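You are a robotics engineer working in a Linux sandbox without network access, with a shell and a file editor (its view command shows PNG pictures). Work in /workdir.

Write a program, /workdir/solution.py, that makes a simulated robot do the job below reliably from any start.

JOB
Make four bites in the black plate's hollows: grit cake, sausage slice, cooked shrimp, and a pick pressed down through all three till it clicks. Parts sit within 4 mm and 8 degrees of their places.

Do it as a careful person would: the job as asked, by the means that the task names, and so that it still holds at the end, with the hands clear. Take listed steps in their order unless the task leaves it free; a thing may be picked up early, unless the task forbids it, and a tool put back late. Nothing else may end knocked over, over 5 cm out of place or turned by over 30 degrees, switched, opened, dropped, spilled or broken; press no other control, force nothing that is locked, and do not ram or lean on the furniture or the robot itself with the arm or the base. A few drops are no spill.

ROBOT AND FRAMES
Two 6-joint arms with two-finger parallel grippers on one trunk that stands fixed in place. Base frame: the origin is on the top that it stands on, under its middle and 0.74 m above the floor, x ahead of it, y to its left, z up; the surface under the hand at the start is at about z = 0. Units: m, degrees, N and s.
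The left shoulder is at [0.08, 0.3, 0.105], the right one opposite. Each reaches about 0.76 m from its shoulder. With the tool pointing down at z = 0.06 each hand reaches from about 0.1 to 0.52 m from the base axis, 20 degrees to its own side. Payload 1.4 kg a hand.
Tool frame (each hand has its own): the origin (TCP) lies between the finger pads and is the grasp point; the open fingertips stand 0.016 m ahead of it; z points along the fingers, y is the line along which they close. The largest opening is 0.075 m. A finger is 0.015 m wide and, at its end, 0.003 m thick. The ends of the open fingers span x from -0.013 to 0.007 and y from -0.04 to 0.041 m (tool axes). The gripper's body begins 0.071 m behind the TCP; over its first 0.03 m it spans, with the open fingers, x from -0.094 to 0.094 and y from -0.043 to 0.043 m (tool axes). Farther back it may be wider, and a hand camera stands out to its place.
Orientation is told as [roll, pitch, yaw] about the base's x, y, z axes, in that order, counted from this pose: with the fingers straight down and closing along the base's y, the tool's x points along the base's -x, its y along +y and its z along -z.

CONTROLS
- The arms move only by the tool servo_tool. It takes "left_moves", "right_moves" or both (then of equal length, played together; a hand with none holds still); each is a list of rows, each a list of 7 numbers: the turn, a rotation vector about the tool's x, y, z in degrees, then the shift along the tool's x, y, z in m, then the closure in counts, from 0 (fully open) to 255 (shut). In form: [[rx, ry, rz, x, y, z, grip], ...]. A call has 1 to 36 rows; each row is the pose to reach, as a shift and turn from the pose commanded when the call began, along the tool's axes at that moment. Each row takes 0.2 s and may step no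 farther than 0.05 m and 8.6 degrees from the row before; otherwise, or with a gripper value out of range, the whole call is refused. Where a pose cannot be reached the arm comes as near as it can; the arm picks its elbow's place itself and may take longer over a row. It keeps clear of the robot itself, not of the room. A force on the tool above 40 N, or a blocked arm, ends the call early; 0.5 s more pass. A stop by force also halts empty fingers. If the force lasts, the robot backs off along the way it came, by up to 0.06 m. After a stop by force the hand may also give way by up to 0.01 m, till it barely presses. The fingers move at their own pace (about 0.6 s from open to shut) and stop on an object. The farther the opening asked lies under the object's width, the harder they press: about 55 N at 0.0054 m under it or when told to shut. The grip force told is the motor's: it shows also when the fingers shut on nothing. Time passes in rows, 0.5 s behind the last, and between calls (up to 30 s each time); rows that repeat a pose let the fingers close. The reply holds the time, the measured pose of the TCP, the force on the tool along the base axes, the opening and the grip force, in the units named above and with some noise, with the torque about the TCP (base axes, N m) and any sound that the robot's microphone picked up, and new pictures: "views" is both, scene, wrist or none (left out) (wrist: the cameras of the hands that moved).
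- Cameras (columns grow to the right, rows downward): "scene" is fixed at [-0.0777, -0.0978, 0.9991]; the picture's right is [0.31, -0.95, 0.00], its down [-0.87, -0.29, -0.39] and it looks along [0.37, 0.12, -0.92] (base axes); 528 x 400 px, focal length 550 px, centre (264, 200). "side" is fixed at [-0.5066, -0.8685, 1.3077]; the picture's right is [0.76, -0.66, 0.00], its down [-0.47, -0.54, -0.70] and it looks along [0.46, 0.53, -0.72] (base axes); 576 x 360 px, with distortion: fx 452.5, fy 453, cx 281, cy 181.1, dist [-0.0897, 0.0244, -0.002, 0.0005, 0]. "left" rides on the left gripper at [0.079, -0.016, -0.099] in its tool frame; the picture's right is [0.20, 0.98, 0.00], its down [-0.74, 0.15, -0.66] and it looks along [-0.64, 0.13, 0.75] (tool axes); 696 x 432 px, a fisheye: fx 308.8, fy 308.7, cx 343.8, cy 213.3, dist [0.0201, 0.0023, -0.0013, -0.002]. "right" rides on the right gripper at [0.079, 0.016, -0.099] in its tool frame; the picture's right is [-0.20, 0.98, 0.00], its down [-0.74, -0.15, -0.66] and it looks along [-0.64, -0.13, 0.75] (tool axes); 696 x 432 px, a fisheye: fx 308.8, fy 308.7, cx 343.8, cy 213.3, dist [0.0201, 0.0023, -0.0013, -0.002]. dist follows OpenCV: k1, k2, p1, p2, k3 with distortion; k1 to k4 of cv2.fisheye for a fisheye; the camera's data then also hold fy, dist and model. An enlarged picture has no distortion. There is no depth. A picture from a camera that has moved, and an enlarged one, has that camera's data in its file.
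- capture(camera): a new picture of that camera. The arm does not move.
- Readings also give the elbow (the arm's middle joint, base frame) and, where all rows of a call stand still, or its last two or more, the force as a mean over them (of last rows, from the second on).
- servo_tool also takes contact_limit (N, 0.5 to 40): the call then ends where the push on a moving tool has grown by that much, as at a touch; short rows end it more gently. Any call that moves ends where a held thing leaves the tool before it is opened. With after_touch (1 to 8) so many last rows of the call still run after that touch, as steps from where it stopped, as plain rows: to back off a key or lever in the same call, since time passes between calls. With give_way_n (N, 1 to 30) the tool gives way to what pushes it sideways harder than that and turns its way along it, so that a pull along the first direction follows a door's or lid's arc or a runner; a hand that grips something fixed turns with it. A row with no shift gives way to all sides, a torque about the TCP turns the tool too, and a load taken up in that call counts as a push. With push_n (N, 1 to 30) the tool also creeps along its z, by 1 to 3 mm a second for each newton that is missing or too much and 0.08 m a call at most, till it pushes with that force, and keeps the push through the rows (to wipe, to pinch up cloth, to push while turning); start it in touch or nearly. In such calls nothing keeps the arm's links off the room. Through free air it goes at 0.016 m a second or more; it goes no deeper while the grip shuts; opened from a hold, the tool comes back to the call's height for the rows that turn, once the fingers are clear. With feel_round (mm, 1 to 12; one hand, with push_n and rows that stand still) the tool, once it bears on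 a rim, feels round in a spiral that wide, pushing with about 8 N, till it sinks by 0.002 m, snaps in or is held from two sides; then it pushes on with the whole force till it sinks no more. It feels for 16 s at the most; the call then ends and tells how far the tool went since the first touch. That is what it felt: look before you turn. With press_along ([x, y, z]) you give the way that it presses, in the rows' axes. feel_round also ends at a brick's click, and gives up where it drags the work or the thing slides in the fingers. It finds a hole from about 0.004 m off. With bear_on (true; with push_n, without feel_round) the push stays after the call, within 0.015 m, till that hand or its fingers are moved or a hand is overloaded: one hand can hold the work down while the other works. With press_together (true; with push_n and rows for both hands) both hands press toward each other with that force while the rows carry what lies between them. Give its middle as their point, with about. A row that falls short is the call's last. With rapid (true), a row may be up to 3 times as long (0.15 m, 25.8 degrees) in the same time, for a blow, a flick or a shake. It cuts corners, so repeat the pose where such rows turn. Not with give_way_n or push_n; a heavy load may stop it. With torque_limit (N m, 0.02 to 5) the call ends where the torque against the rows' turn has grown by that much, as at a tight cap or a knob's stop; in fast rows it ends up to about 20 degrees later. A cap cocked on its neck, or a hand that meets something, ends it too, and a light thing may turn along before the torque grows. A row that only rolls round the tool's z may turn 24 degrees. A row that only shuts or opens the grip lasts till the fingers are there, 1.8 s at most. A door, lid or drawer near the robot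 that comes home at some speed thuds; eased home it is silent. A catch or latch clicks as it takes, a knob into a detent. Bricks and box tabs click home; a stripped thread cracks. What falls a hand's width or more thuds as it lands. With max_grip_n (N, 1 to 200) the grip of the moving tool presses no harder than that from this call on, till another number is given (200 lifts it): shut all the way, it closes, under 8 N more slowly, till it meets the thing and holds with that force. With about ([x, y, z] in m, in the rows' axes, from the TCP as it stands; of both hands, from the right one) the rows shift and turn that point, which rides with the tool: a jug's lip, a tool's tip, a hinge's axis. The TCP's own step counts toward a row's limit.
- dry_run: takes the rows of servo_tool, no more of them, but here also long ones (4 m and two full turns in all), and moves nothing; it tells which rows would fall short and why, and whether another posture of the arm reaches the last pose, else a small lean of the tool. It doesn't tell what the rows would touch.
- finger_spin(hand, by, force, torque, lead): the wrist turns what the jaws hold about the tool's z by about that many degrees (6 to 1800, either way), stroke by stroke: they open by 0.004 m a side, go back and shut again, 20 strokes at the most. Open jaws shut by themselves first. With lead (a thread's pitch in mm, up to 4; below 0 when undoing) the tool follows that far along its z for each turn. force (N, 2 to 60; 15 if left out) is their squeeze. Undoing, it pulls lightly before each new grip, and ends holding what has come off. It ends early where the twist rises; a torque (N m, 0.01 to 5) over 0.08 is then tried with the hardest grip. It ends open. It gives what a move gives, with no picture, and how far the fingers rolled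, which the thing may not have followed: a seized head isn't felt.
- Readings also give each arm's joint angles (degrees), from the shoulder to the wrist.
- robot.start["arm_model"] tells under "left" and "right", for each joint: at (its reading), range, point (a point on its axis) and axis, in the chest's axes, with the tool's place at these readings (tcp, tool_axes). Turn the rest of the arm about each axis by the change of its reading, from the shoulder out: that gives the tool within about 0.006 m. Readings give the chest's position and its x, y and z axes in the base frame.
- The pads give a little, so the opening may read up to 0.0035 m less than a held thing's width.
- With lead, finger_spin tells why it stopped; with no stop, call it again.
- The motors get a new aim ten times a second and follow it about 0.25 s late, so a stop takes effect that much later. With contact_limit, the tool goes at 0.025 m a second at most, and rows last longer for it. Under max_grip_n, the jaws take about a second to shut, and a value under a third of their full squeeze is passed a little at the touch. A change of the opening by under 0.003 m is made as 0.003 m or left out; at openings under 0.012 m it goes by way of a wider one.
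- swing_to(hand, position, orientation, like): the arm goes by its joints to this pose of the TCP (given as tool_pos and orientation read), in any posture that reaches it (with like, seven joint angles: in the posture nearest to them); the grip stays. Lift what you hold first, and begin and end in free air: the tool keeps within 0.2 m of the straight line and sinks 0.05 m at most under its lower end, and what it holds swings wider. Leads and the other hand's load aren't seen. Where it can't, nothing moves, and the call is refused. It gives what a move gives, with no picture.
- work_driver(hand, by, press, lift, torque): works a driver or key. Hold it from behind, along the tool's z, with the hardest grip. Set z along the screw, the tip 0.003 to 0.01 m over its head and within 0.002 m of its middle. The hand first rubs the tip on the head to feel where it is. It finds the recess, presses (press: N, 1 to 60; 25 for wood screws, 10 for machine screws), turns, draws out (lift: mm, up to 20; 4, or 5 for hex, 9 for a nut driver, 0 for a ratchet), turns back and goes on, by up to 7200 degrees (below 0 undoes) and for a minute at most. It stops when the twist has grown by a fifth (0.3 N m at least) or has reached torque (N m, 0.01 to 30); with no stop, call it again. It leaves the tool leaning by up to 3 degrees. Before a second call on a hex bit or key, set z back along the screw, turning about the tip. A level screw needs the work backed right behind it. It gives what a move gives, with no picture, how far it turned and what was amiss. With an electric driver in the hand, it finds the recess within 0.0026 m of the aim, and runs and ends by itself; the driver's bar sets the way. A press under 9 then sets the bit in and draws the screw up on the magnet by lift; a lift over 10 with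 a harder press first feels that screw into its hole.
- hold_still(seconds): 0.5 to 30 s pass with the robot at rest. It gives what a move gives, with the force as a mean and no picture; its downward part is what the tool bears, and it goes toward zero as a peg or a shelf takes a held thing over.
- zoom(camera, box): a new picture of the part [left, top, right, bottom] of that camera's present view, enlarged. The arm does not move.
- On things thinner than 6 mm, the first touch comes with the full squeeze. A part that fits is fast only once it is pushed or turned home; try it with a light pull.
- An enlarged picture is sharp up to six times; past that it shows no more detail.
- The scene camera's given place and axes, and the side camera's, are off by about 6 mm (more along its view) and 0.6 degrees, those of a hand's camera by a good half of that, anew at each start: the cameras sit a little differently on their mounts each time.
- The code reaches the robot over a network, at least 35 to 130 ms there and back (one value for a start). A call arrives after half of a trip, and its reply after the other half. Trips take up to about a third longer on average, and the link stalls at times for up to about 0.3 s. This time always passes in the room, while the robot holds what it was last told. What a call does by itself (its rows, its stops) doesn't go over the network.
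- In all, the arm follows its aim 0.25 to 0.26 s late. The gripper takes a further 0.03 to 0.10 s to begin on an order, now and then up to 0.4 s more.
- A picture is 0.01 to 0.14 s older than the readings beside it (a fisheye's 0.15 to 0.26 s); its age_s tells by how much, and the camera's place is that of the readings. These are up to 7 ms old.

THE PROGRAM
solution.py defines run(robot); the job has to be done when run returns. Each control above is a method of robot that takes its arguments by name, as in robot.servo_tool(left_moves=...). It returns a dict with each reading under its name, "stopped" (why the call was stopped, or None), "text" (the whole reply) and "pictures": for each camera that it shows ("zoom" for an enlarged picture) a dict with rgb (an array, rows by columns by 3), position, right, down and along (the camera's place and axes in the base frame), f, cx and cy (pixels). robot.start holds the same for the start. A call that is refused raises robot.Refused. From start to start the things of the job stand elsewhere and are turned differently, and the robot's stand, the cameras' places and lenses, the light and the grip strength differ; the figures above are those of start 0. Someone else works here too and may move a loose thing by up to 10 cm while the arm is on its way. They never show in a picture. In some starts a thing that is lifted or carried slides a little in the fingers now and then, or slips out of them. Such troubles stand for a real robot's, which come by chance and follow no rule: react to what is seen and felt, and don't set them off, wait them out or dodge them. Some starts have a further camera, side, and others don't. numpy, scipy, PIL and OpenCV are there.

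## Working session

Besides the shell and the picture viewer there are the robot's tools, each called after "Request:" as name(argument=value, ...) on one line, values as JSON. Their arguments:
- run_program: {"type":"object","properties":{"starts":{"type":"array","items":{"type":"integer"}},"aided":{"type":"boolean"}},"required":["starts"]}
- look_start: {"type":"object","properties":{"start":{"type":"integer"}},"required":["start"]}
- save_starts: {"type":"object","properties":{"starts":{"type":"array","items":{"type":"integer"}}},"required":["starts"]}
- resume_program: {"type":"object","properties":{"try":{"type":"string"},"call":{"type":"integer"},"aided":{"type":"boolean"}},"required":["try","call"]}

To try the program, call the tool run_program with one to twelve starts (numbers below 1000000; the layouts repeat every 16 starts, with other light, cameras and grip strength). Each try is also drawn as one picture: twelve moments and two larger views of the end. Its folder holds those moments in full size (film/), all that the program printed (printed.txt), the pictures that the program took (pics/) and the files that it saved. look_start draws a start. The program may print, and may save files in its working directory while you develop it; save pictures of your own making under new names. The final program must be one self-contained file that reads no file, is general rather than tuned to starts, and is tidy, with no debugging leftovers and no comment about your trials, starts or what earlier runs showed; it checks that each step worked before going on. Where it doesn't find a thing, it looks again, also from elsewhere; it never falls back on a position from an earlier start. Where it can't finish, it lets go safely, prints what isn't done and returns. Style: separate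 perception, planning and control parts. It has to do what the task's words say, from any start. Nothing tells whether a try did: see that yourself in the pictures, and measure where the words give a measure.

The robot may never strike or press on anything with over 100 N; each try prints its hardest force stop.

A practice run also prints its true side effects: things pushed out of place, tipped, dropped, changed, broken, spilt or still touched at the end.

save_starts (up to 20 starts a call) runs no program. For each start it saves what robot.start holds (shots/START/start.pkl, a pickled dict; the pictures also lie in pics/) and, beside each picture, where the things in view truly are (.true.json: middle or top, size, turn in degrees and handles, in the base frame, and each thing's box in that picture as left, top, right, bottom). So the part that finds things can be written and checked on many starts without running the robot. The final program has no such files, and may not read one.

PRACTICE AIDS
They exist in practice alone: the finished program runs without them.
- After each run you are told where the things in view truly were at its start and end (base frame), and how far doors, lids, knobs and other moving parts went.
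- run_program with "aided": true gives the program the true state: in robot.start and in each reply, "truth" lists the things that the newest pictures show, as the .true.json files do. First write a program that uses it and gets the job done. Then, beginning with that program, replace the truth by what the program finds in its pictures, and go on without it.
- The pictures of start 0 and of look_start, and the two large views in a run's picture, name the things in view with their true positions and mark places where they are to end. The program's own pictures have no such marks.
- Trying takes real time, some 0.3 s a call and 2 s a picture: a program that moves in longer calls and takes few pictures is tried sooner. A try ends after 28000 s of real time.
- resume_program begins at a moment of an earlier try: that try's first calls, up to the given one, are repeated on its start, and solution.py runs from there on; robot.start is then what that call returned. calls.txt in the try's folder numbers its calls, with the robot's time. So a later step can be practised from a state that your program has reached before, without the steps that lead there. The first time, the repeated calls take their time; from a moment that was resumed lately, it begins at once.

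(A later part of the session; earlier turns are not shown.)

```bash
cd /workdir && cat src/a_geometry.py src/a2_things.py src/b1_view.py src/b0_shapes.py
```

```text
"""Builds four shrimp and grit bites on the black plate.

The file has four parts: geometry (poses, sizes), perception (pictures to poses), planning (grasps
and routes) and control (the arms and the steps of the job). Lengths are in metres and angles in
radians. A pose is a 4 x 4 matrix; a part's pose lies in the middle of its underside.
"""
import copy
import itertools
from collections import namedtuple
from dataclasses import dataclass, field

import cv2
import numpy as np
from scipy.ndimage import gaussian_filter1d
from scipy.optimize import least_squares, linear_sum_assignment
from scipy.sparse.csgraph import dijkstra
from scipy.spatial.transform import Rotation

# ======================================================================================== geometry

DEG = np.pi / 180
UP = np.array([0.0, 0.0, 1.0])


def unit(vectors):
    return vectors / (np.linalg.norm(vectors, axis=-1, keepdims=True) + 1e-12)


def turn(vector):
    """Rotation matrices for rotation vectors."""
    vector = np.array(vector, float)
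    return Rotation.from_rotvec(vector.reshape(-1, 3)).as_matrix().reshape(vector.shape + (3,))


def turn_vector(matrix):
    """Rotation vectors for rotation matrices or poses."""
    matrix = np.array(matrix[..., :3, :3])
    return Rotation.from_matrix(matrix.reshape(-1, 3, 3)).as_rotvec().reshape(matrix.shape[:-1])


def frame(position=(0, 0, 0), axes=np.eye(3)):
    position, axes = np.asarray(position, float), np.asarray(axes, float)
    pose = np.zeros(np.broadcast_shapes(position.shape[:-1], axes.shape[:-2]) + (4, 4))
    pose[..., :3, :3], pose[..., :3, 3], pose[..., 3, 3] = axes, position, 1
    return pose


def level(position, yaw=0.0):
    """An upright pose."""
    return frame(position, turn(np.multiply.outer(yaw, UP)))


def inverse(pose):
    return np.linalg.inv(pose)


def origin(pose):
    return pose[..., :3, 3]


def heading(pose):
    return np.arctan2(pose[..., 1, 0] - pose[..., 0, 1], pose[..., 0, 0] + pose[..., 1, 1])


def tilt(pose):
    return np.arccos(np.clip(pose[..., 2, 2], -1, 1))


def apply(pose, points):
    return np.asarray(points, float) @ np.swapaxes(pose[..., :3, :3], -1, -2) + (
        origin(pose)[..., None, :] if pose.ndim > 2 else origin(pose))


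def shifted(pose, shift):
    return frame(origin(pose) + shift, pose[..., :3, :3])


def nudged(pose, step):
    """The pose shifted by step[:3] and turned about its origin by step[3:], both in base axes."""
    return frame(origin(pose) + step[..., :3], turn(step[..., 3:]) @ pose[..., :3, :3])


def difference(pose, other):
    """The step that nudges other to pose."""
    spin = turn_vector(pose[..., :3, :3] @ np.swapaxes(other[..., :3, :3], -1, -2))
    return np.concatenate([origin(pose) - origin(other), spin], -1)


def apart(pose, other):
    """Distance as seen from above."""
    return np.linalg.norm((origin(pose) - origin(other))[..., :2], axis=-1)


def wrap(angle):
    return (angle + np.pi) % (2 * np.pi) - np.pi


def ring(radius, height, count=48):
    angles = np.arange(count) * 2 * np.pi / count
    return np.column_stack([radius * np.cos(angles), radius * np.sin(angles), np.full(count, height)])


@dataclass(frozen=True)
class Kind:
    name: str
    radius: float
    height: float
    width: float  # between the pads
    pinch: float  # the height at which the pads take it
    force: float  # of the grip, in N
    seat: float  # the height of its underside in a finished bite
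    lift: float  # how far it goes straight up and down
    lean: float  # of the tool, where there is a choice


CAKE = Kind("grit cake", 0.026, 0.020, 0.048, 0.0125, 3.5, 0.007, 0.035, 0.0)
SAUSAGE = Kind("sausage slice", 0.0205, 0.010, 0.039, 0.0075, 3.0, 0.027, 0.035, 0.0)
SHRIMP = Kind("shrimp", 0.022, 0.015, 0.039, 0.0075, 3.5, 0.037, 0.035, 0.0)
PICK = Kind("pick", 0.007, 0.078, 0.013, 0.066, 40.0, 0.011, 0.05, 20 * DEG)
KINDS = (CAKE, SAUSAGE, SHRIMP, PICK)

PLATE_SIZE = np.array([0.324, 0.092, 0.012])
PLATE_CORNER = 0.0203
HOLLOWS = np.array([[x, 0, 0] for x in (-0.117, -0.039, 0.039, 0.117)])  # the plate's x points to the robot's right
HOLLOW_RADIUS = 0.0295
HOLE_RADIUS = 0.0033
SHRIMP_TURN = 118 * DEG  # of its open side from the plate's x, as the recipe card draws it
TRAY_FLOOR, TRAY_RIM = 0.004, 0.012
HOLDER_FLOOR, HOLDER_TOP = 0.005, 0.036
PICK_HEAD = 0.069  # its middle, from the tip
CARD_WIDTH, CARD_LENGTH, CARD_LEAN = 0.43, 0.30, 30 * DEG
WALL_BEHIND_CARD = 0.19


@dataclass(eq=False)
class Part:
    kind: Kind
    pose: np.ndarray
    score: float = 0.0


# ====================================================================================== perception

def camera_pose(picture):
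    axes = np.column_stack([picture["right"], picture["down"], picture["along"]])
    return frame(picture["position"], turn(turn_vector(axes)))


def blur(image, sigma):
    return cv2.GaussianBlur(image, (0, 0), sigma)


def ramp(values, low, high):
    return np.clip((values - low) / (high - low), 0, 1)


def sample(image, pixels, outside=np.nan):
    """The image's values at pixel positions of any shape."""
    columns, rows = np.nan_to_num(pixels, nan=-9).astype(np.float32).reshape(-1, pixels.shape[-2], 2).transpose(2, 0, 1)
    values = cv2.remap(image, columns, rows, cv2.INTER_LINEAR, borderValue=(outside,) * 4)
    return values.reshape(pixels.shape[:-1] + image.shape[2:])


class View:
    """A picture and the pose of its camera."""

    def __init__(self, picture, pose=None, on_hand=False):
        self.rgb = picture["rgb"].astype(np.float32)
        self.pose = camera_pose(picture) if pose is None else pose
        self.focal = np.array([picture["f"], picture.get("fy", picture["f"])])
        self.centre = np.array([picture["cx"], picture["cy"]]) - 0.5
        self.fisheye = picture["dist"] if picture.get("model") == "fisheye" else None
        self.hidden = np.zeros(self.rgb.shape[:2], np.uint8)
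        if self.fisheye is not None:
            self.hidden[:] = 1
            cv2.circle(self.hidden, np.int32(self.centre).tolist(), int(0.475 * self.rgb.shape[1]), 0, -1)
        if on_hand:
            self.hidden[int(self.centre[1] + 0.34 * self.focal[1]):] = 1
        self.colours = np.where(self.hidden[..., None], np.nan, hues(blur(self.rgb, 0.8)))

    def without(self, pieces, margin=3):
        """The same view with what these pieces cover left out."""
        view = copy.copy(self)
        view.hidden = self.hidden | self.covering(pieces, margin)
        view.colours = np.where(view.hidden[..., None], np.nan, self.colours)
        return view

    def project(self, points):
        local = apply(inverse(self.pose), points)
        if self.fisheye is None:
            return local[..., :2] / np.maximum(local[..., 2:], 1e-3) * self.focal + self.centre
        aside = np.linalg.norm(local[..., :2], axis=-1, keepdims=True) + 1e-12
        angle = np.minimum(np.arctan2(aside, local[..., 2:]), 1.5)
        return local[..., :2] / aside * angle * np.polyval([*self.fisheye[::-1], 1], angle ** 2) * self.focal + self.centre

    def scale(self, point):
        """Pixels to a metre at this point."""
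        return self.focal[0] / np.linalg.norm(point - origin(self.pose))

    def covering(self, pieces, margin=0):
        """A mask of convex pieces, each given by points."""
        mask = np.zeros_like(self.hidden)
        for piece in pieces:
            hull = cv2.convexHull(np.int32(self.project(piece).clip(-2000, 3000) * 8))
            cv2.fillConvexPoly(mask, hull, 1, shift=3)
        return cv2.dilate(mask, cv2.getStructuringElement(cv2.MORPH_ELLIPSE, (2 * margin + 1,) * 2))


def hues(rgb):
    """Redness, yellowness and lightness, on a scale that shadows only shift in lightness."""
    red, green, blue = np.log(np.maximum(rgb, 0) + 4).transpose(2, 0, 1)
    return np.dstack([red - green, green - blue, np.log(rgb.mean(2).clip(0) + 4)])


class TopView:
    """A level plane of a view as seen from straight above, in colours that count from the table's."""

    STEP = 0.0015
    CORNER, SIZE = np.array([-0.2, -0.75]), (600, 1000)

    def __init__(self, view, height, table=None):
        self.view, self.height = view, height
        rows, columns = np.mgrid[:self.SIZE[1], :self.SIZE[0]]
        self.points = self.place(np.dstack([columns, rows]))
        pixels = view.project(self.points)
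        steep = (origin(view.pose) - self.points)[..., 2] > 0.3 * np.linalg.norm(origin(view.pose) - self.points, axis=-1)
        self.seen = steep & (sample(view.hidden, pixels, 1) == 0)
        colours = hues(sample(blur(view.rgb, 0.5), pixels, 0))
        middle = self.seen & (abs(self.points[..., 0] - 0.25) < 0.25)
        self.table = np.median(colours[middle], axis=0) if table is None else table
        self.red, self.yellow, self.light = ((colours - self.table) * self.seen[..., None]).transpose(2, 0, 1)

    def place(self, cells):
        return np.concatenate([self.CORNER + self.STEP * cells, np.full(cells.shape[:-1] + (1,), self.height)], -1)

    def cells(self, points):
        return (points[..., :2] - self.CORNER) / self.STEP

    def response(self, image, reach, inside, outside, yaw=0.0, shrink=1):
        """Everywhere, the image's mean over a pattern's inside less that over its outside; both test x and y."""
        step = self.STEP * shrink
        y, x = np.mgrid[-int(reach / step):int(reach / step) + 1, -int(reach / step):int(reach / step) + 1] * step
        x, y = x * np.cos(yaw) + y * np.sin(yaw), y * np.cos(yaw) - x * np.sin(yaw)
        kernel = inside(x, y) / inside(x, y).sum() - outside(x, y) / outside(x, y).sum()
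        small = cv2.resize(image.astype(np.float32), None, fx=1 / shrink, fy=1 / shrink, interpolation=cv2.INTER_AREA)
        return cv2.resize(cv2.filter2D(small, -1, kernel, borderType=cv2.BORDER_CONSTANT), self.SIZE)

    def disc_response(self, image, inside, outside):
        """The same for two rings, each given by its inner and outer radius."""
        def band(low, high):
            return lambda x, y: (np.hypot(x, y) >= low) & (np.hypot(x, y) <= high)
        return self.response(image, max(*inside, *outside), band(*inside), band(*outside))

    def peaks(self, scores, least, spacing, yaws=(0.0,)):
        """Poses and scores of the local maxima, best first; scores holds one layer for each yaw."""
        best = np.max(scores, axis=0) * self.seen
        found = []
        while best.max() > least and len(found) < 12:
            row, column = np.unravel_index(best.argmax(), best.shape)
            yaw = yaws[np.argmax([layer[row, column] for layer in scores])]
            found.append((level(self.points[row, column], yaw), float(best[row, column])))
            cv2.circle(best, (int(column), int(row)), int(spacing / self.STEP), 0, -1)
        return found


class Shape:
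    """A thing as convex pieces, each given by points, and the rims of its dark holes.

    colour weighs redness, yellowness and lightness so that the thing stands out by about 1.
    """

    def __init__(self, pieces, colour, step, rims=(), above=-1.0):
        self.pieces, self.colour, self.step, self.rims, self.above = pieces, np.array(colour, float), step, rims, above

    def edges(self, view, pose):
        """Points on its edges in its own frame, the outward normals in the picture and the colour inside."""
        eye = origin(inverse(pose) @ view.pose)
        ahead = np.vstack(self.pieces).mean(0) - eye
        aside = np.cross(ahead, np.eye(3)[abs(ahead).argmin()])
        axes = np.array([aside, np.cross(ahead, aside), ahead])

        def flat(points):
            local = (points - eye) @ unit(axes).T
            return local[:, :2] / local[:, 2:]

        hulls = [piece[cv2.convexHull(np.float32(flat(piece) * 1e3), returnPoints=False)[:, 0]] for piece in self.pieces]
        points, tangents = np.concatenate([self.walk(hull) for hull in hulls], axis=1)
        free, spots = points[:, 2] > self.above, flat(points)
        for hull in map(flat, hulls):
            sides, offsets = np.roll(hull, -1, 0) - hull, spots[:, None] - hull
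            depth = (sides[:, 0] * offsets[..., 1] - sides[:, 1] * offsets[..., 0]) / np.linalg.norm(sides, axis=1)
            free &= depth.min(1) < 1e-5
        points, tangents = points[free], tangents[free]
        for rim, least, most in self.rims:
            outward = unit(rim - rim.mean(0))
            facing = np.sum(outward * unit(eye - rim), axis=1)
            shown = (facing > least) & (facing < most)
            points, tangents = np.vstack([points, rim[shown]]), np.vstack([tangents, np.cross(outward[shown], UP)])
        along = view.project(apply(pose, points + 1e-4 * tangents)) - view.project(apply(pose, points))
        normals = unit(along[:, ::-1] * [1, -1])
        return points, normals, np.where(np.arange(len(points))[:, None] < free.sum(), self.colour, DARK)

    def walk(self, corners):
        """Evenly spaced points round a closed line, and its direction at each."""
        sides = np.roll(corners, -1, 0) - corners
        lengths = np.linalg.norm(sides, axis=1)
        marks = np.arange(self.step / 2, lengths.sum(), self.step)
        side = np.searchsorted(np.cumsum(lengths), marks)
        tangents = sides[side] / lengths[side, None]
        return corners[side] + (marks - np.cumsum(lengths)[side] + lengths[side])[:, None] * tangents, tangents

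    def solid(self, pose):
        return [apply(pose, piece) for piece in self.pieces]


def lathe(profile, squash=1.0):
    """Points on a round body, from pairs of radius and height."""
    return np.vstack([ring(*pair) for pair in profile]) * [1, squash, 1]


def ball(x, y, z, radius):
    return lathe([(radius * np.cos(angle), radius * np.sin(angle)) for angle in np.linspace(-70, 70, 8) * DEG])[::3] + [x, y, z]


def plate_body():
    half = PLATE_SIZE[:2] / 2 - PLATE_CORNER
    body = lathe([(PLATE_CORNER, 0), (PLATE_CORNER, 0.011), (PLATE_CORNER - 0.001, PLATE_SIZE[2])])
    return np.vstack([body + [x * half[0], y * half[1], 0] for x in (-1, 1) for y in (-1, 1)])


def fingers(opening):
    """Both fingers in the tool's frame."""
    finger = FINGER + [0, opening / 2, 0]
    return Shape([piece * [1, side, 1] for piece in (finger[:7], finger[4:]) for side in (-1, 1)], DARK, 0.001)


DARK = np.array([0, 0, -4.0])
FINGER = 1e-3 * np.array([
    [5.4, 0, 15.8], [5.6, 2.8, 16.6], [-5.1, 0, 15.9], [-17.8, 0, 1.8], [5.9, 7.7, -11.4], [5.5, 0.8, -10.9],
    [-29.5, 0.9, -10.4], [6.2, 22.3, -46.9], [3, 26.7, -53.2], [-52.8, 1.8, -46.8], [5.6, 3.7, -55.9], [-25.5, 29, -66]])
# A shrimp as a row of balls (x, y, z, radius) round its curl, from the head to the tail fan; it opens towards x.
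SHRIMP_BALLS = np.array([[0.0145 * np.cos(a * DEG), 0.0145 * np.sin(a * DEG), r, r] for a, r in zip(np.linspace(45, 295, 12), np.interp(np.linspace(0, 1, 12), [0, .15, .5, 1], [.0068, .0075, .0065, .0032]))] + [[0.0155, -0.0165, 0.004, 0.006]])

PLATE_OUTLINE = Shape([plate_body()], (-3, -3, 0), 0.004)
PLATE_SHAPE = Shape([plate_body()], (-3, -3, 0), 0.003, [
    rim for hollow in HOLLOWS
    for rim in ((ring(0.0295, 0.012) + hollow, -0.15, 1), (ring(0.0279, 0.0107) + hollow, -1, -0.3))], 0.01)
SHAPES = {
    CAKE: Shape([lathe([(0.025, 0), (0.0262, 0.003), (0.0262, 0.017), (0.025, 0.020)])], (-1, 4, 0), 0.0015, [(ring(HOLE_RADIUS, CAKE.height), -1, 1)]),
    SAUSAGE: Shape([lathe([(0.021, 0.0088), (0.0205, 0.010)])], (3, 0, 0), 0.0015, [(ring(HOLE_RADIUS, SAUSAGE.height), -1, 1)]),
    SHRIMP: Shape([np.vstack([ball(*first), ball(*second)]) for first, second in zip(SHRIMP_BALLS, SHRIMP_BALLS[1:])], (3, 2, 0), 0.0015),
    PICK: Shape([lathe([(0.004, 0.060), (0.007, 0.064), (0.007, 0.074), (0.004, 0.078)])], (2, 0, 0), 0.001),
}
```

```bash
cd /workdir && cat src/b2_find.py src/b3_fit.py src/b4_calibrate.py src/c1_kinematics.py
```

```text
def rounded_box(x, y, half_length, half_width, corner):
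    """Distance from a rectangle with rounded corners, negative inside."""
    return upright_distance(abs(x) - half_length + corner, abs(y) - half_width + corner) - corner


def find_plate(top):
    """The best match for the plate and its score."""
    grey = ramp(-top.yellow, 0.06, 0.15) * ramp(-top.light, -0.25, 0.0)

    def outline(x, y):
        return rounded_box(x, y, *PLATE_SIZE[:2] / 2, PLATE_CORNER)

    def between_hollows(x, y):
        return np.min([np.hypot(x - hollow[0], y) for hollow in HOLLOWS], axis=0) > HOLLOW_RADIUS

    yaws = np.arange(-180, 0, 3) * DEG
    scores = [top.response(grey * (1 + ramp(-top.light, 0.0, 0.3)) / 2, 0.19, lambda x, y: (outline(x, y) < 0) & between_hollows(x, y),
                           lambda x, y: abs(outline(x, y) - 0.008) < 0.008, yaw, 2) for yaw in yaws]
    pose, score = top.peaks(scores, -1, 0.1, yaws)[0]
    return shifted(pose, -top.height * UP), score


def find_card(top):
    """The middle of the recipe card's lower edge, with x towards the wall, and its score."""
    white = ramp(-top.yellow, 0.04, 0.11) * ramp(top.light, -0.35, -0.15)

    def inside(x, y):
        return (x > 0) & (x < 0.13) & (abs(y) < CARD_WIDTH / 2) & ((x < 0.03) | (abs(y) < 0.04))

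    def outside(x, y):
        return (x > -0.012) & (x < 0.03) & (abs(y) < CARD_WIDTH / 2 + 0.04) & ~inside(x, y)

    yaws = np.arange(-30, 31, 3) * DEG
    return top.peaks([top.response(white, 0.27, inside, outside, yaw, 2) for yaw in yaws], -1, 0.1, yaws)[0]


def shrimp_cover(x, y, grow=0.0):
    """Whether points of a shrimp's own frame lie under it."""
    return np.min([np.hypot(x - ball[0], y - ball[1]) - ball[3] for ball in SHRIMP_BALLS], axis=0) < grow


def find_parts(view, table):
    """Everything that looks like a part, best first."""
    found = []

    def add(kind, top, foot, scores, least, yaws=(0.0,)):
        for pose, score in top.peaks(scores, least, 1.6 * kind.radius + 0.01, yaws):
            found.append(Part(kind, shifted(pose, (foot - top.height) * UP), score))

    for kind in (CAKE, SAUSAGE):
        top = TopView(view, kind.height, table)
        if kind is CAKE:
            looks = [ramp(top.yellow - top.red, 0.06, 0.18)]
        else:
            looks = [ramp(top.red, 0.12, 0.3), ramp(np.hypot(top.red, top.yellow), 0.06, 0.16) * (top.yellow < top.red + 0.02)]
        disc = np.max([top.disc_response(look, kind.radius * np.array([0.3, 0.9]), kind.radius * np.array([1.15, 1.5]))
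                       for look in looks], axis=0)
        hole = top.disc_response(top.light, (0.006, 0.011), (0, 0.0025))
        hole = cv2.dilate(ramp(hole, 0.05, 0.3), np.ones((5, 5)))
        add(kind, top, 0.0, [disc * (0.3 + 0.7 * hole)], 0.4)

    top = TopView(view, TRAY_FLOOR + 0.009, table)
    orange = ramp(top.red, 0.05, 0.25) * ramp(top.light, -0.9, -0.5)
    yaws = np.arange(0, 360, 12) * DEG
    add(SHRIMP, top, TRAY_FLOOR, [top.response(orange, 0.035, shrimp_cover, lambda x, y: ~shrimp_cover(x, y, 0.001) & shrimp_cover(x, y, 0.009), yaw)
                                  for yaw in yaws], 0.4, yaws)

    top = TopView(view, HOLDER_FLOOR + PICK_HEAD, table)
    head = top.disc_response(ramp(top.red, 0.45, 0.8), (0, 0.006), (0.013, 0.018))
    add(PICK, top, HOLDER_FLOOR, [head], 0.4)
    return sorted(found, key=lambda part: -part.score)


# A measured pose, how uncertain it is, and the share of the thing's edges that were met.
Fit = namedtuple("Fit", "pose covariance support")


def find_edges(view, pixels, normals, colours, reach):
    """How far out along each normal the thing's colour ends, and how plainly."""
    smooth = np.clip(reach / 8, 1.0, 2.0)
    offsets = np.arange(-reach - 2.5 * smooth, reach + 2.5 * smooth, 0.5)
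    spots = pixels[:, None] + offsets[:, None] * normals[:, None]
    profiles = np.sum(sample(view.colours, spots) * colours[:, None], -1)
    steps = -gaussian_filter1d(profiles, 2 * smooth, order=1, truncate=2.5) * 6 * smooth
    best = np.argmax(np.nan_to_num(steps) * np.clip(1 - (offsets / (reach + 1)) ** 2 / 2, 0, 1) * (abs(offsets) <= reach), axis=1)
    each = np.arange(len(best))
    sharp = np.linalg.norm(gaussian_filter1d(sample(view.rgb, spots), 1.6, axis=1, order=1, truncate=2.5), axis=-1)
    peak = np.argmax(np.nan_to_num(sharp) * (abs(offsets - offsets[best, None]) <= 1.5), axis=1).clip(1, len(offsets) - 2)
    before, top, after = (sharp[each, peak + index] for index in (-1, 0, 1))
    between = np.clip(0.25 * (after - before) / np.maximum(2 * top - before - after, 1e-6), -0.25, 0.25)
    return offsets[peak] + between, np.nan_to_num(steps[each, best] + 0 * between)


def search(view, shape, pose, reach, turns=(0.0,)):
    """The pose, shifted within its level plane and turned, at which the shape's edges match best; and the match."""
    step = max(reach / 16, 0.001)
    marks = np.arange(-reach, reach + step / 2, step)
    shifts = np.array([(x, y, 0) for x in marks for y in marks if np.hypot(x, y) <= reach + step / 2])
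    gap = max(0.7 * step * view.scale(origin(pose)), 2.0)
    best = -np.inf, pose
    for angle in turns:
        turned = nudged(pose, np.r_[0, 0, 0, angle * UP])
        points, normals, colours = (values[::2] for values in shape.edges(view, turned))
        pixels = view.project(apply(turned, points) + shifts[:, None])
        steps = np.sum((sample(view.colours, pixels - gap * normals) - sample(view.colours, pixels + gap * normals)) * colours, -1)
        matches = np.nansum(np.tanh(1.5 * steps), axis=1) / (np.isfinite(steps).sum(1) + 0.25 * len(points))
        if matches.max() > best[0]:
            best = matches.max(), shifted(turned, shifts[matches.argmax()])
    return best[1], best[0]


def refine(view, shape, pose, spread, reaches=(10, 6, 4, 3, 3), expected=None):
    """Fits the shape's edges to the picture's, keeping within about spread (shift, turn) of the expected pose."""
    expected = pose if expected is None else expected
    for reach in reaches:
        points, normals, colours = shape.edges(view, pose)
        pixels = view.project(apply(pose, points))
        offsets, strengths = find_edges(view, pixels, normals, colours, reach)
        met = strengths > 0.25
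        moved = view.project(apply(nudged(pose, 1e-5 * np.eye(6)), points))
        motion = np.sum((moved - pixels) * normals, -1).T[met] / 1e-5
        noise, step = max(reach / 4, 1.0), np.zeros(6)
        for scale in (4, 2, 1, 1, 1):
            trust = 1 / (1 + ((offsets[met] - motion @ step) / (scale * noise)) ** 2) / (2 * noise) ** 2
            information = motion.T @ (motion * trust[:, None])
            pull = motion.T @ (trust * offsets[met]) + difference(expected, pose) / spread ** 2
            step = np.linalg.solve(information + np.diag(1 / spread ** 2), pull)
        pose = nudged(pose, step)
    in_view = np.isfinite(sample(view.colours, pixels[:, None] + [[-5], [5]] * normals[:, None])).all((1, 2))
    support = np.sum(in_view[met] & (abs(offsets[met] - motion @ step) < 2.5)) / (in_view.sum() + 0.1 * len(points))
    return Fit(pose, np.linalg.inv(information + np.diag(1 / spread ** 2)), support)


def spread(sideways, upright, tilt_by, turn_by):
    return np.array([sideways, sideways, upright, tilt_by * DEG, tilt_by * DEG, turn_by * DEG])


# What is usual for an arm's errors and how far they stray: joint offsets, its foot's shift and tilt, its camera's turn.
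USUAL_ERRORS = np.r_[np.array([0, 0.1, 0.4, 0, 0, 0]) * DEG, 0, 0, -0.001, 0, -DEG, 0, np.zeros(3)]
ERROR_SPREAD = np.r_[np.array([0.4, 0.35, 0.35, 2.5, 1.5, 3]) * DEG, 0.012, 0.003, 0.002, 0.15 * DEG, 0.35 * DEG, 1e-4,
                     np.full(3, 0.3 * DEG)]

Snapshot = namedtuple("Snapshot", "picture angles opening")


def hand_view(snapshot, kinematics, mount):
    """A hand camera's picture from where it truly was taken, less the fingers."""
    tool = kinematics.tool(snapshot.angles)
    return View(snapshot.picture, tool @ mount, on_hand=True).without(fingers(snapshot.opening).solid(tool), 4)


def find_mount(snapshots, mount):
    """The camera's pose in the tool's frame, from the open fingers as they stand out in all the pictures."""
    brightest = np.percentile([snapshot.picture["rgb"] for snapshot in snapshots], 85, axis=0)
    view, shape = View({**snapshots[0].picture, "rgb": brightest}, mount, on_hand=True), fingers(snapshots[0].opening)
    fit = refine(view, shape, search(view, shape, np.eye(4), 0.012)[0], spread(0.004, 0.004, 0.3, 0.3),
                 (20, 12, 8, 6, 4, 3, 3), np.eye(4))
    return inverse(fit.pose) @ mount, fit.support


def calibrate(snapshots, kinematics, mount, plate, leeway):
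    """Sets the arm's errors so that all its views agree on the plate, which lies within leeway of the given pose.

    Returns the camera's mount, the plate's pose and each view's misfit.
    """
    angles = np.array([snapshot.angles for snapshot in snapshots])
    usual, spreads = np.r_[USUAL_ERRORS, 0, 0, 0], np.r_[ERROR_SPREAD, leeway, leeway, leeway / 0.2]

    def model(errors):
        kinematics.set_errors(errors[:6], errors[6:12])
        return nudged(np.eye(4), np.r_[0, 0, 0, errors[12:15]]) @ mount, nudged(plate, np.r_[errors[15:17], 0, 0, 0, errors[17]])

    def misfits(errors):
        camera, pose = model(errors)
        return np.einsum("nij,nj->ni", weights, difference(kinematics.tool(angles) @ camera @ sightings, pose))

    errors = usual
    for slack in (6, 2, 1):
        camera, pose = model(errors)
        views = [hand_view(snapshot, kinematics, camera) for snapshot in snapshots]
        if slack > 2:
            fits = [refine(view, PLATE_OUTLINE, search(view, PLATE_OUTLINE, pose, 0.05, np.arange(-6, 7, 3) * DEG)[0],
                           spread(0.02, 0.02, 3, 3), (40, 30, 20, 12, 8), pose) for view in views]
        else:
            fits = [refine(view, PLATE_SHAPE, pose, spread(0.004, 0.004, 1, 1), (8 * slack, 8, 5, 3, 3)) for view in views]
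        sightings = np.array([inverse(view.pose) @ fit.pose for view, fit in zip(views, fits)])
        scatter = np.diag((slack * spread(0.0004, 0.0004, 0.12, 0.1)) ** 2)
        weights = np.array([np.linalg.cholesky(np.linalg.inv(fit.covariance + scatter)).T for fit in fits])
        errors = least_squares(lambda errors: np.r_[misfits(errors).ravel(), (errors - usual) / spreads], errors,
                               x_scale=spreads, loss="soft_l1", f_scale=2).x
    misfit = np.linalg.norm(misfits(errors), axis=1)
    return *model(errors), np.where([fit.support > 0.5 for fit in fits], misfit, np.inf)


# ======================================================================================== planning

HAND_WEIGHT = np.array([-0.03, 0, -0.1])  # where it acts, in tool axes
SAG = np.array([0, 1.6, -0.7, 6.5, 9.8, 0]) * DEG  # of each joint, for a metre of that weight's lever


class Kinematics:
    """One arm. Its angles are azimuth, shoulder, elbow, wrist pitch, wrist yaw and roll.

    forward and inverse go by the maker's model, as the readings do; tool and solve add the arm's own errors.
    """

    def __init__(self, model, chest):
        moving = np.ptp(model["range"], axis=1) > 0
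        points = np.array(model["point"])[moving] + chest
        axes = np.array(model["axis"])[moving]
        tool = frame(np.add(model["tcp"], chest), turn(turn_vector(np.transpose(model["tool_axes"]))))
        wrist = points[5] + axes[5] * ((points[4] - points[5]) @ axes[5])
        self.base = points[0] * [1, 1, 0]
        self.shoulder = np.linalg.norm((points[1] - self.base)[:2]), points[1, 2]
        self.links = np.linalg.norm(np.diff([*points[1:4], wrist], axis=0), axis=1)
        self.hand = tool[:3, :3].T @ (origin(tool) - wrist)
        self.offsets, self.stand = np.zeros(6), np.eye(4)
        angles = self.inverse(tool)
        signs = np.sign(np.sum(self.jacobian(angles)[3:].T * axes, axis=1))
        travel = (np.array(model["range"]).T - model["at"])[:, moving] * DEG
        self.low, self.high = np.sort(angles + signs * travel, axis=0)

    @staticmethod
    def bearings(azimuth):
        cos, sin = np.cos(azimuth), np.sin(azimuth)
        return np.stack([cos, sin, 0 * cos], -1), np.stack([-sin, cos, 0 * cos], -1)

    def chain(self, angles):
        """The tool's pose, the joints (shoulder, elbow, forearm's end, wrist) and the wrist's outward side."""
        out, across = self.bearings(angles[..., 0])
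        joints = [self.base + self.shoulder[0] * out + self.shoulder[1] * UP]
        for index, length in enumerate(self.links):
            pitch = angles[..., 1:index + 2].sum(-1, keepdims=True)
            along = np.sin(pitch) * out + np.cos(pitch) * UP
            joints.append(joints[-1] + length * along)
        normal = np.cos(pitch) * out - np.sin(pitch) * UP
        yaw, roll = angles[..., 4:5], angles[..., 5:6]
        z = np.cos(yaw) * along + np.sin(yaw) * across
        x = np.cos(roll) * normal - np.sin(roll) * np.cross(z, normal)
        axes = np.stack([x, np.cross(z, x), z], -1)
        return frame(joints[-1] + axes @ self.hand, axes), joints, -normal

    def forward(self, angles):
        return self.chain(angles)[0]

    def inverse(self, tool):
        """The angles for tool poses; NaN where the arm is too short."""
        x, y, z = (tool[..., :3, index] for index in range(3))
        wrist = origin(tool) - tool[..., :3, :3] @ self.hand - self.base
        azimuth = np.arctan2(wrist[..., 1], wrist[..., 0])
        out, across = self.bearings(azimuth)
        pitch = np.arctan2(np.sum(z * out, -1), z[..., 2]) % (2 * np.pi)
        upper, fore, last = self.links
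        reach = np.sum(wrist * out, -1) - last * np.sin(pitch) - self.shoulder[0]
        rise = wrist[..., 2] - last * np.cos(pitch) - self.shoulder[1]
        cosine = (reach ** 2 + rise ** 2 - upper ** 2 - fore ** 2) / (2 * upper * fore)
        elbow = np.arccos(np.where(abs(cosine) < 1, cosine, np.nan))
        shoulder = np.arctan2(reach, rise) - np.arctan2(fore * np.sin(elbow), upper + fore * cosine)
        normal = np.cos(pitch)[..., None] * out - np.sin(pitch)[..., None] * UP
        return np.stack([azimuth, shoulder, elbow, pitch - shoulder - elbow, np.arcsin(np.sum(z * across, -1)),
                         np.arctan2(np.sum(normal * y, -1), np.sum(normal * x, -1))], -1)

    def jacobian(self, angles):
        return difference(self.forward(angles + 1e-5 * np.eye(6)), self.forward(angles)).T / 1e-5

    def set_errors(self, offsets, foot_step):
        self.offsets, self.stand = offsets, nudged(frame(self.base), foot_step) @ frame(-self.base)

    def sag(self, angles):
        tool, joints, outward = self.chain(angles)
        weight, across = origin(tool @ frame(HAND_WEIGHT)), self.bearings(angles[..., 0])[1]
        levers = [np.sum(np.cross(joint - weight, UP) * axis, -1) for joint, axis in zip(joints, [across] * 3 + [outward])]
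        return SAG * np.stack([0 * levers[0], *levers, 0 * levers[0]], -1)

    def true(self, read):
        return read + self.offsets + self.sag(read)

    def tool(self, read):
        """Where the tool truly is at these readings."""
        return self.stand @ self.forward(self.true(read))

    def solve(self, tool):
        """The readings at which the tool is truly at this pose."""
        read = self.inverse(inverse(self.stand) @ tool) - self.offsets
        return read - self.sag(read)

    def margin(self, angles):
        """How far the nearest joint is from its end; negative out of reach."""
        return np.nan_to_num(np.minimum(angles - self.low, self.high - angles).min(-1), nan=-1.0)
```

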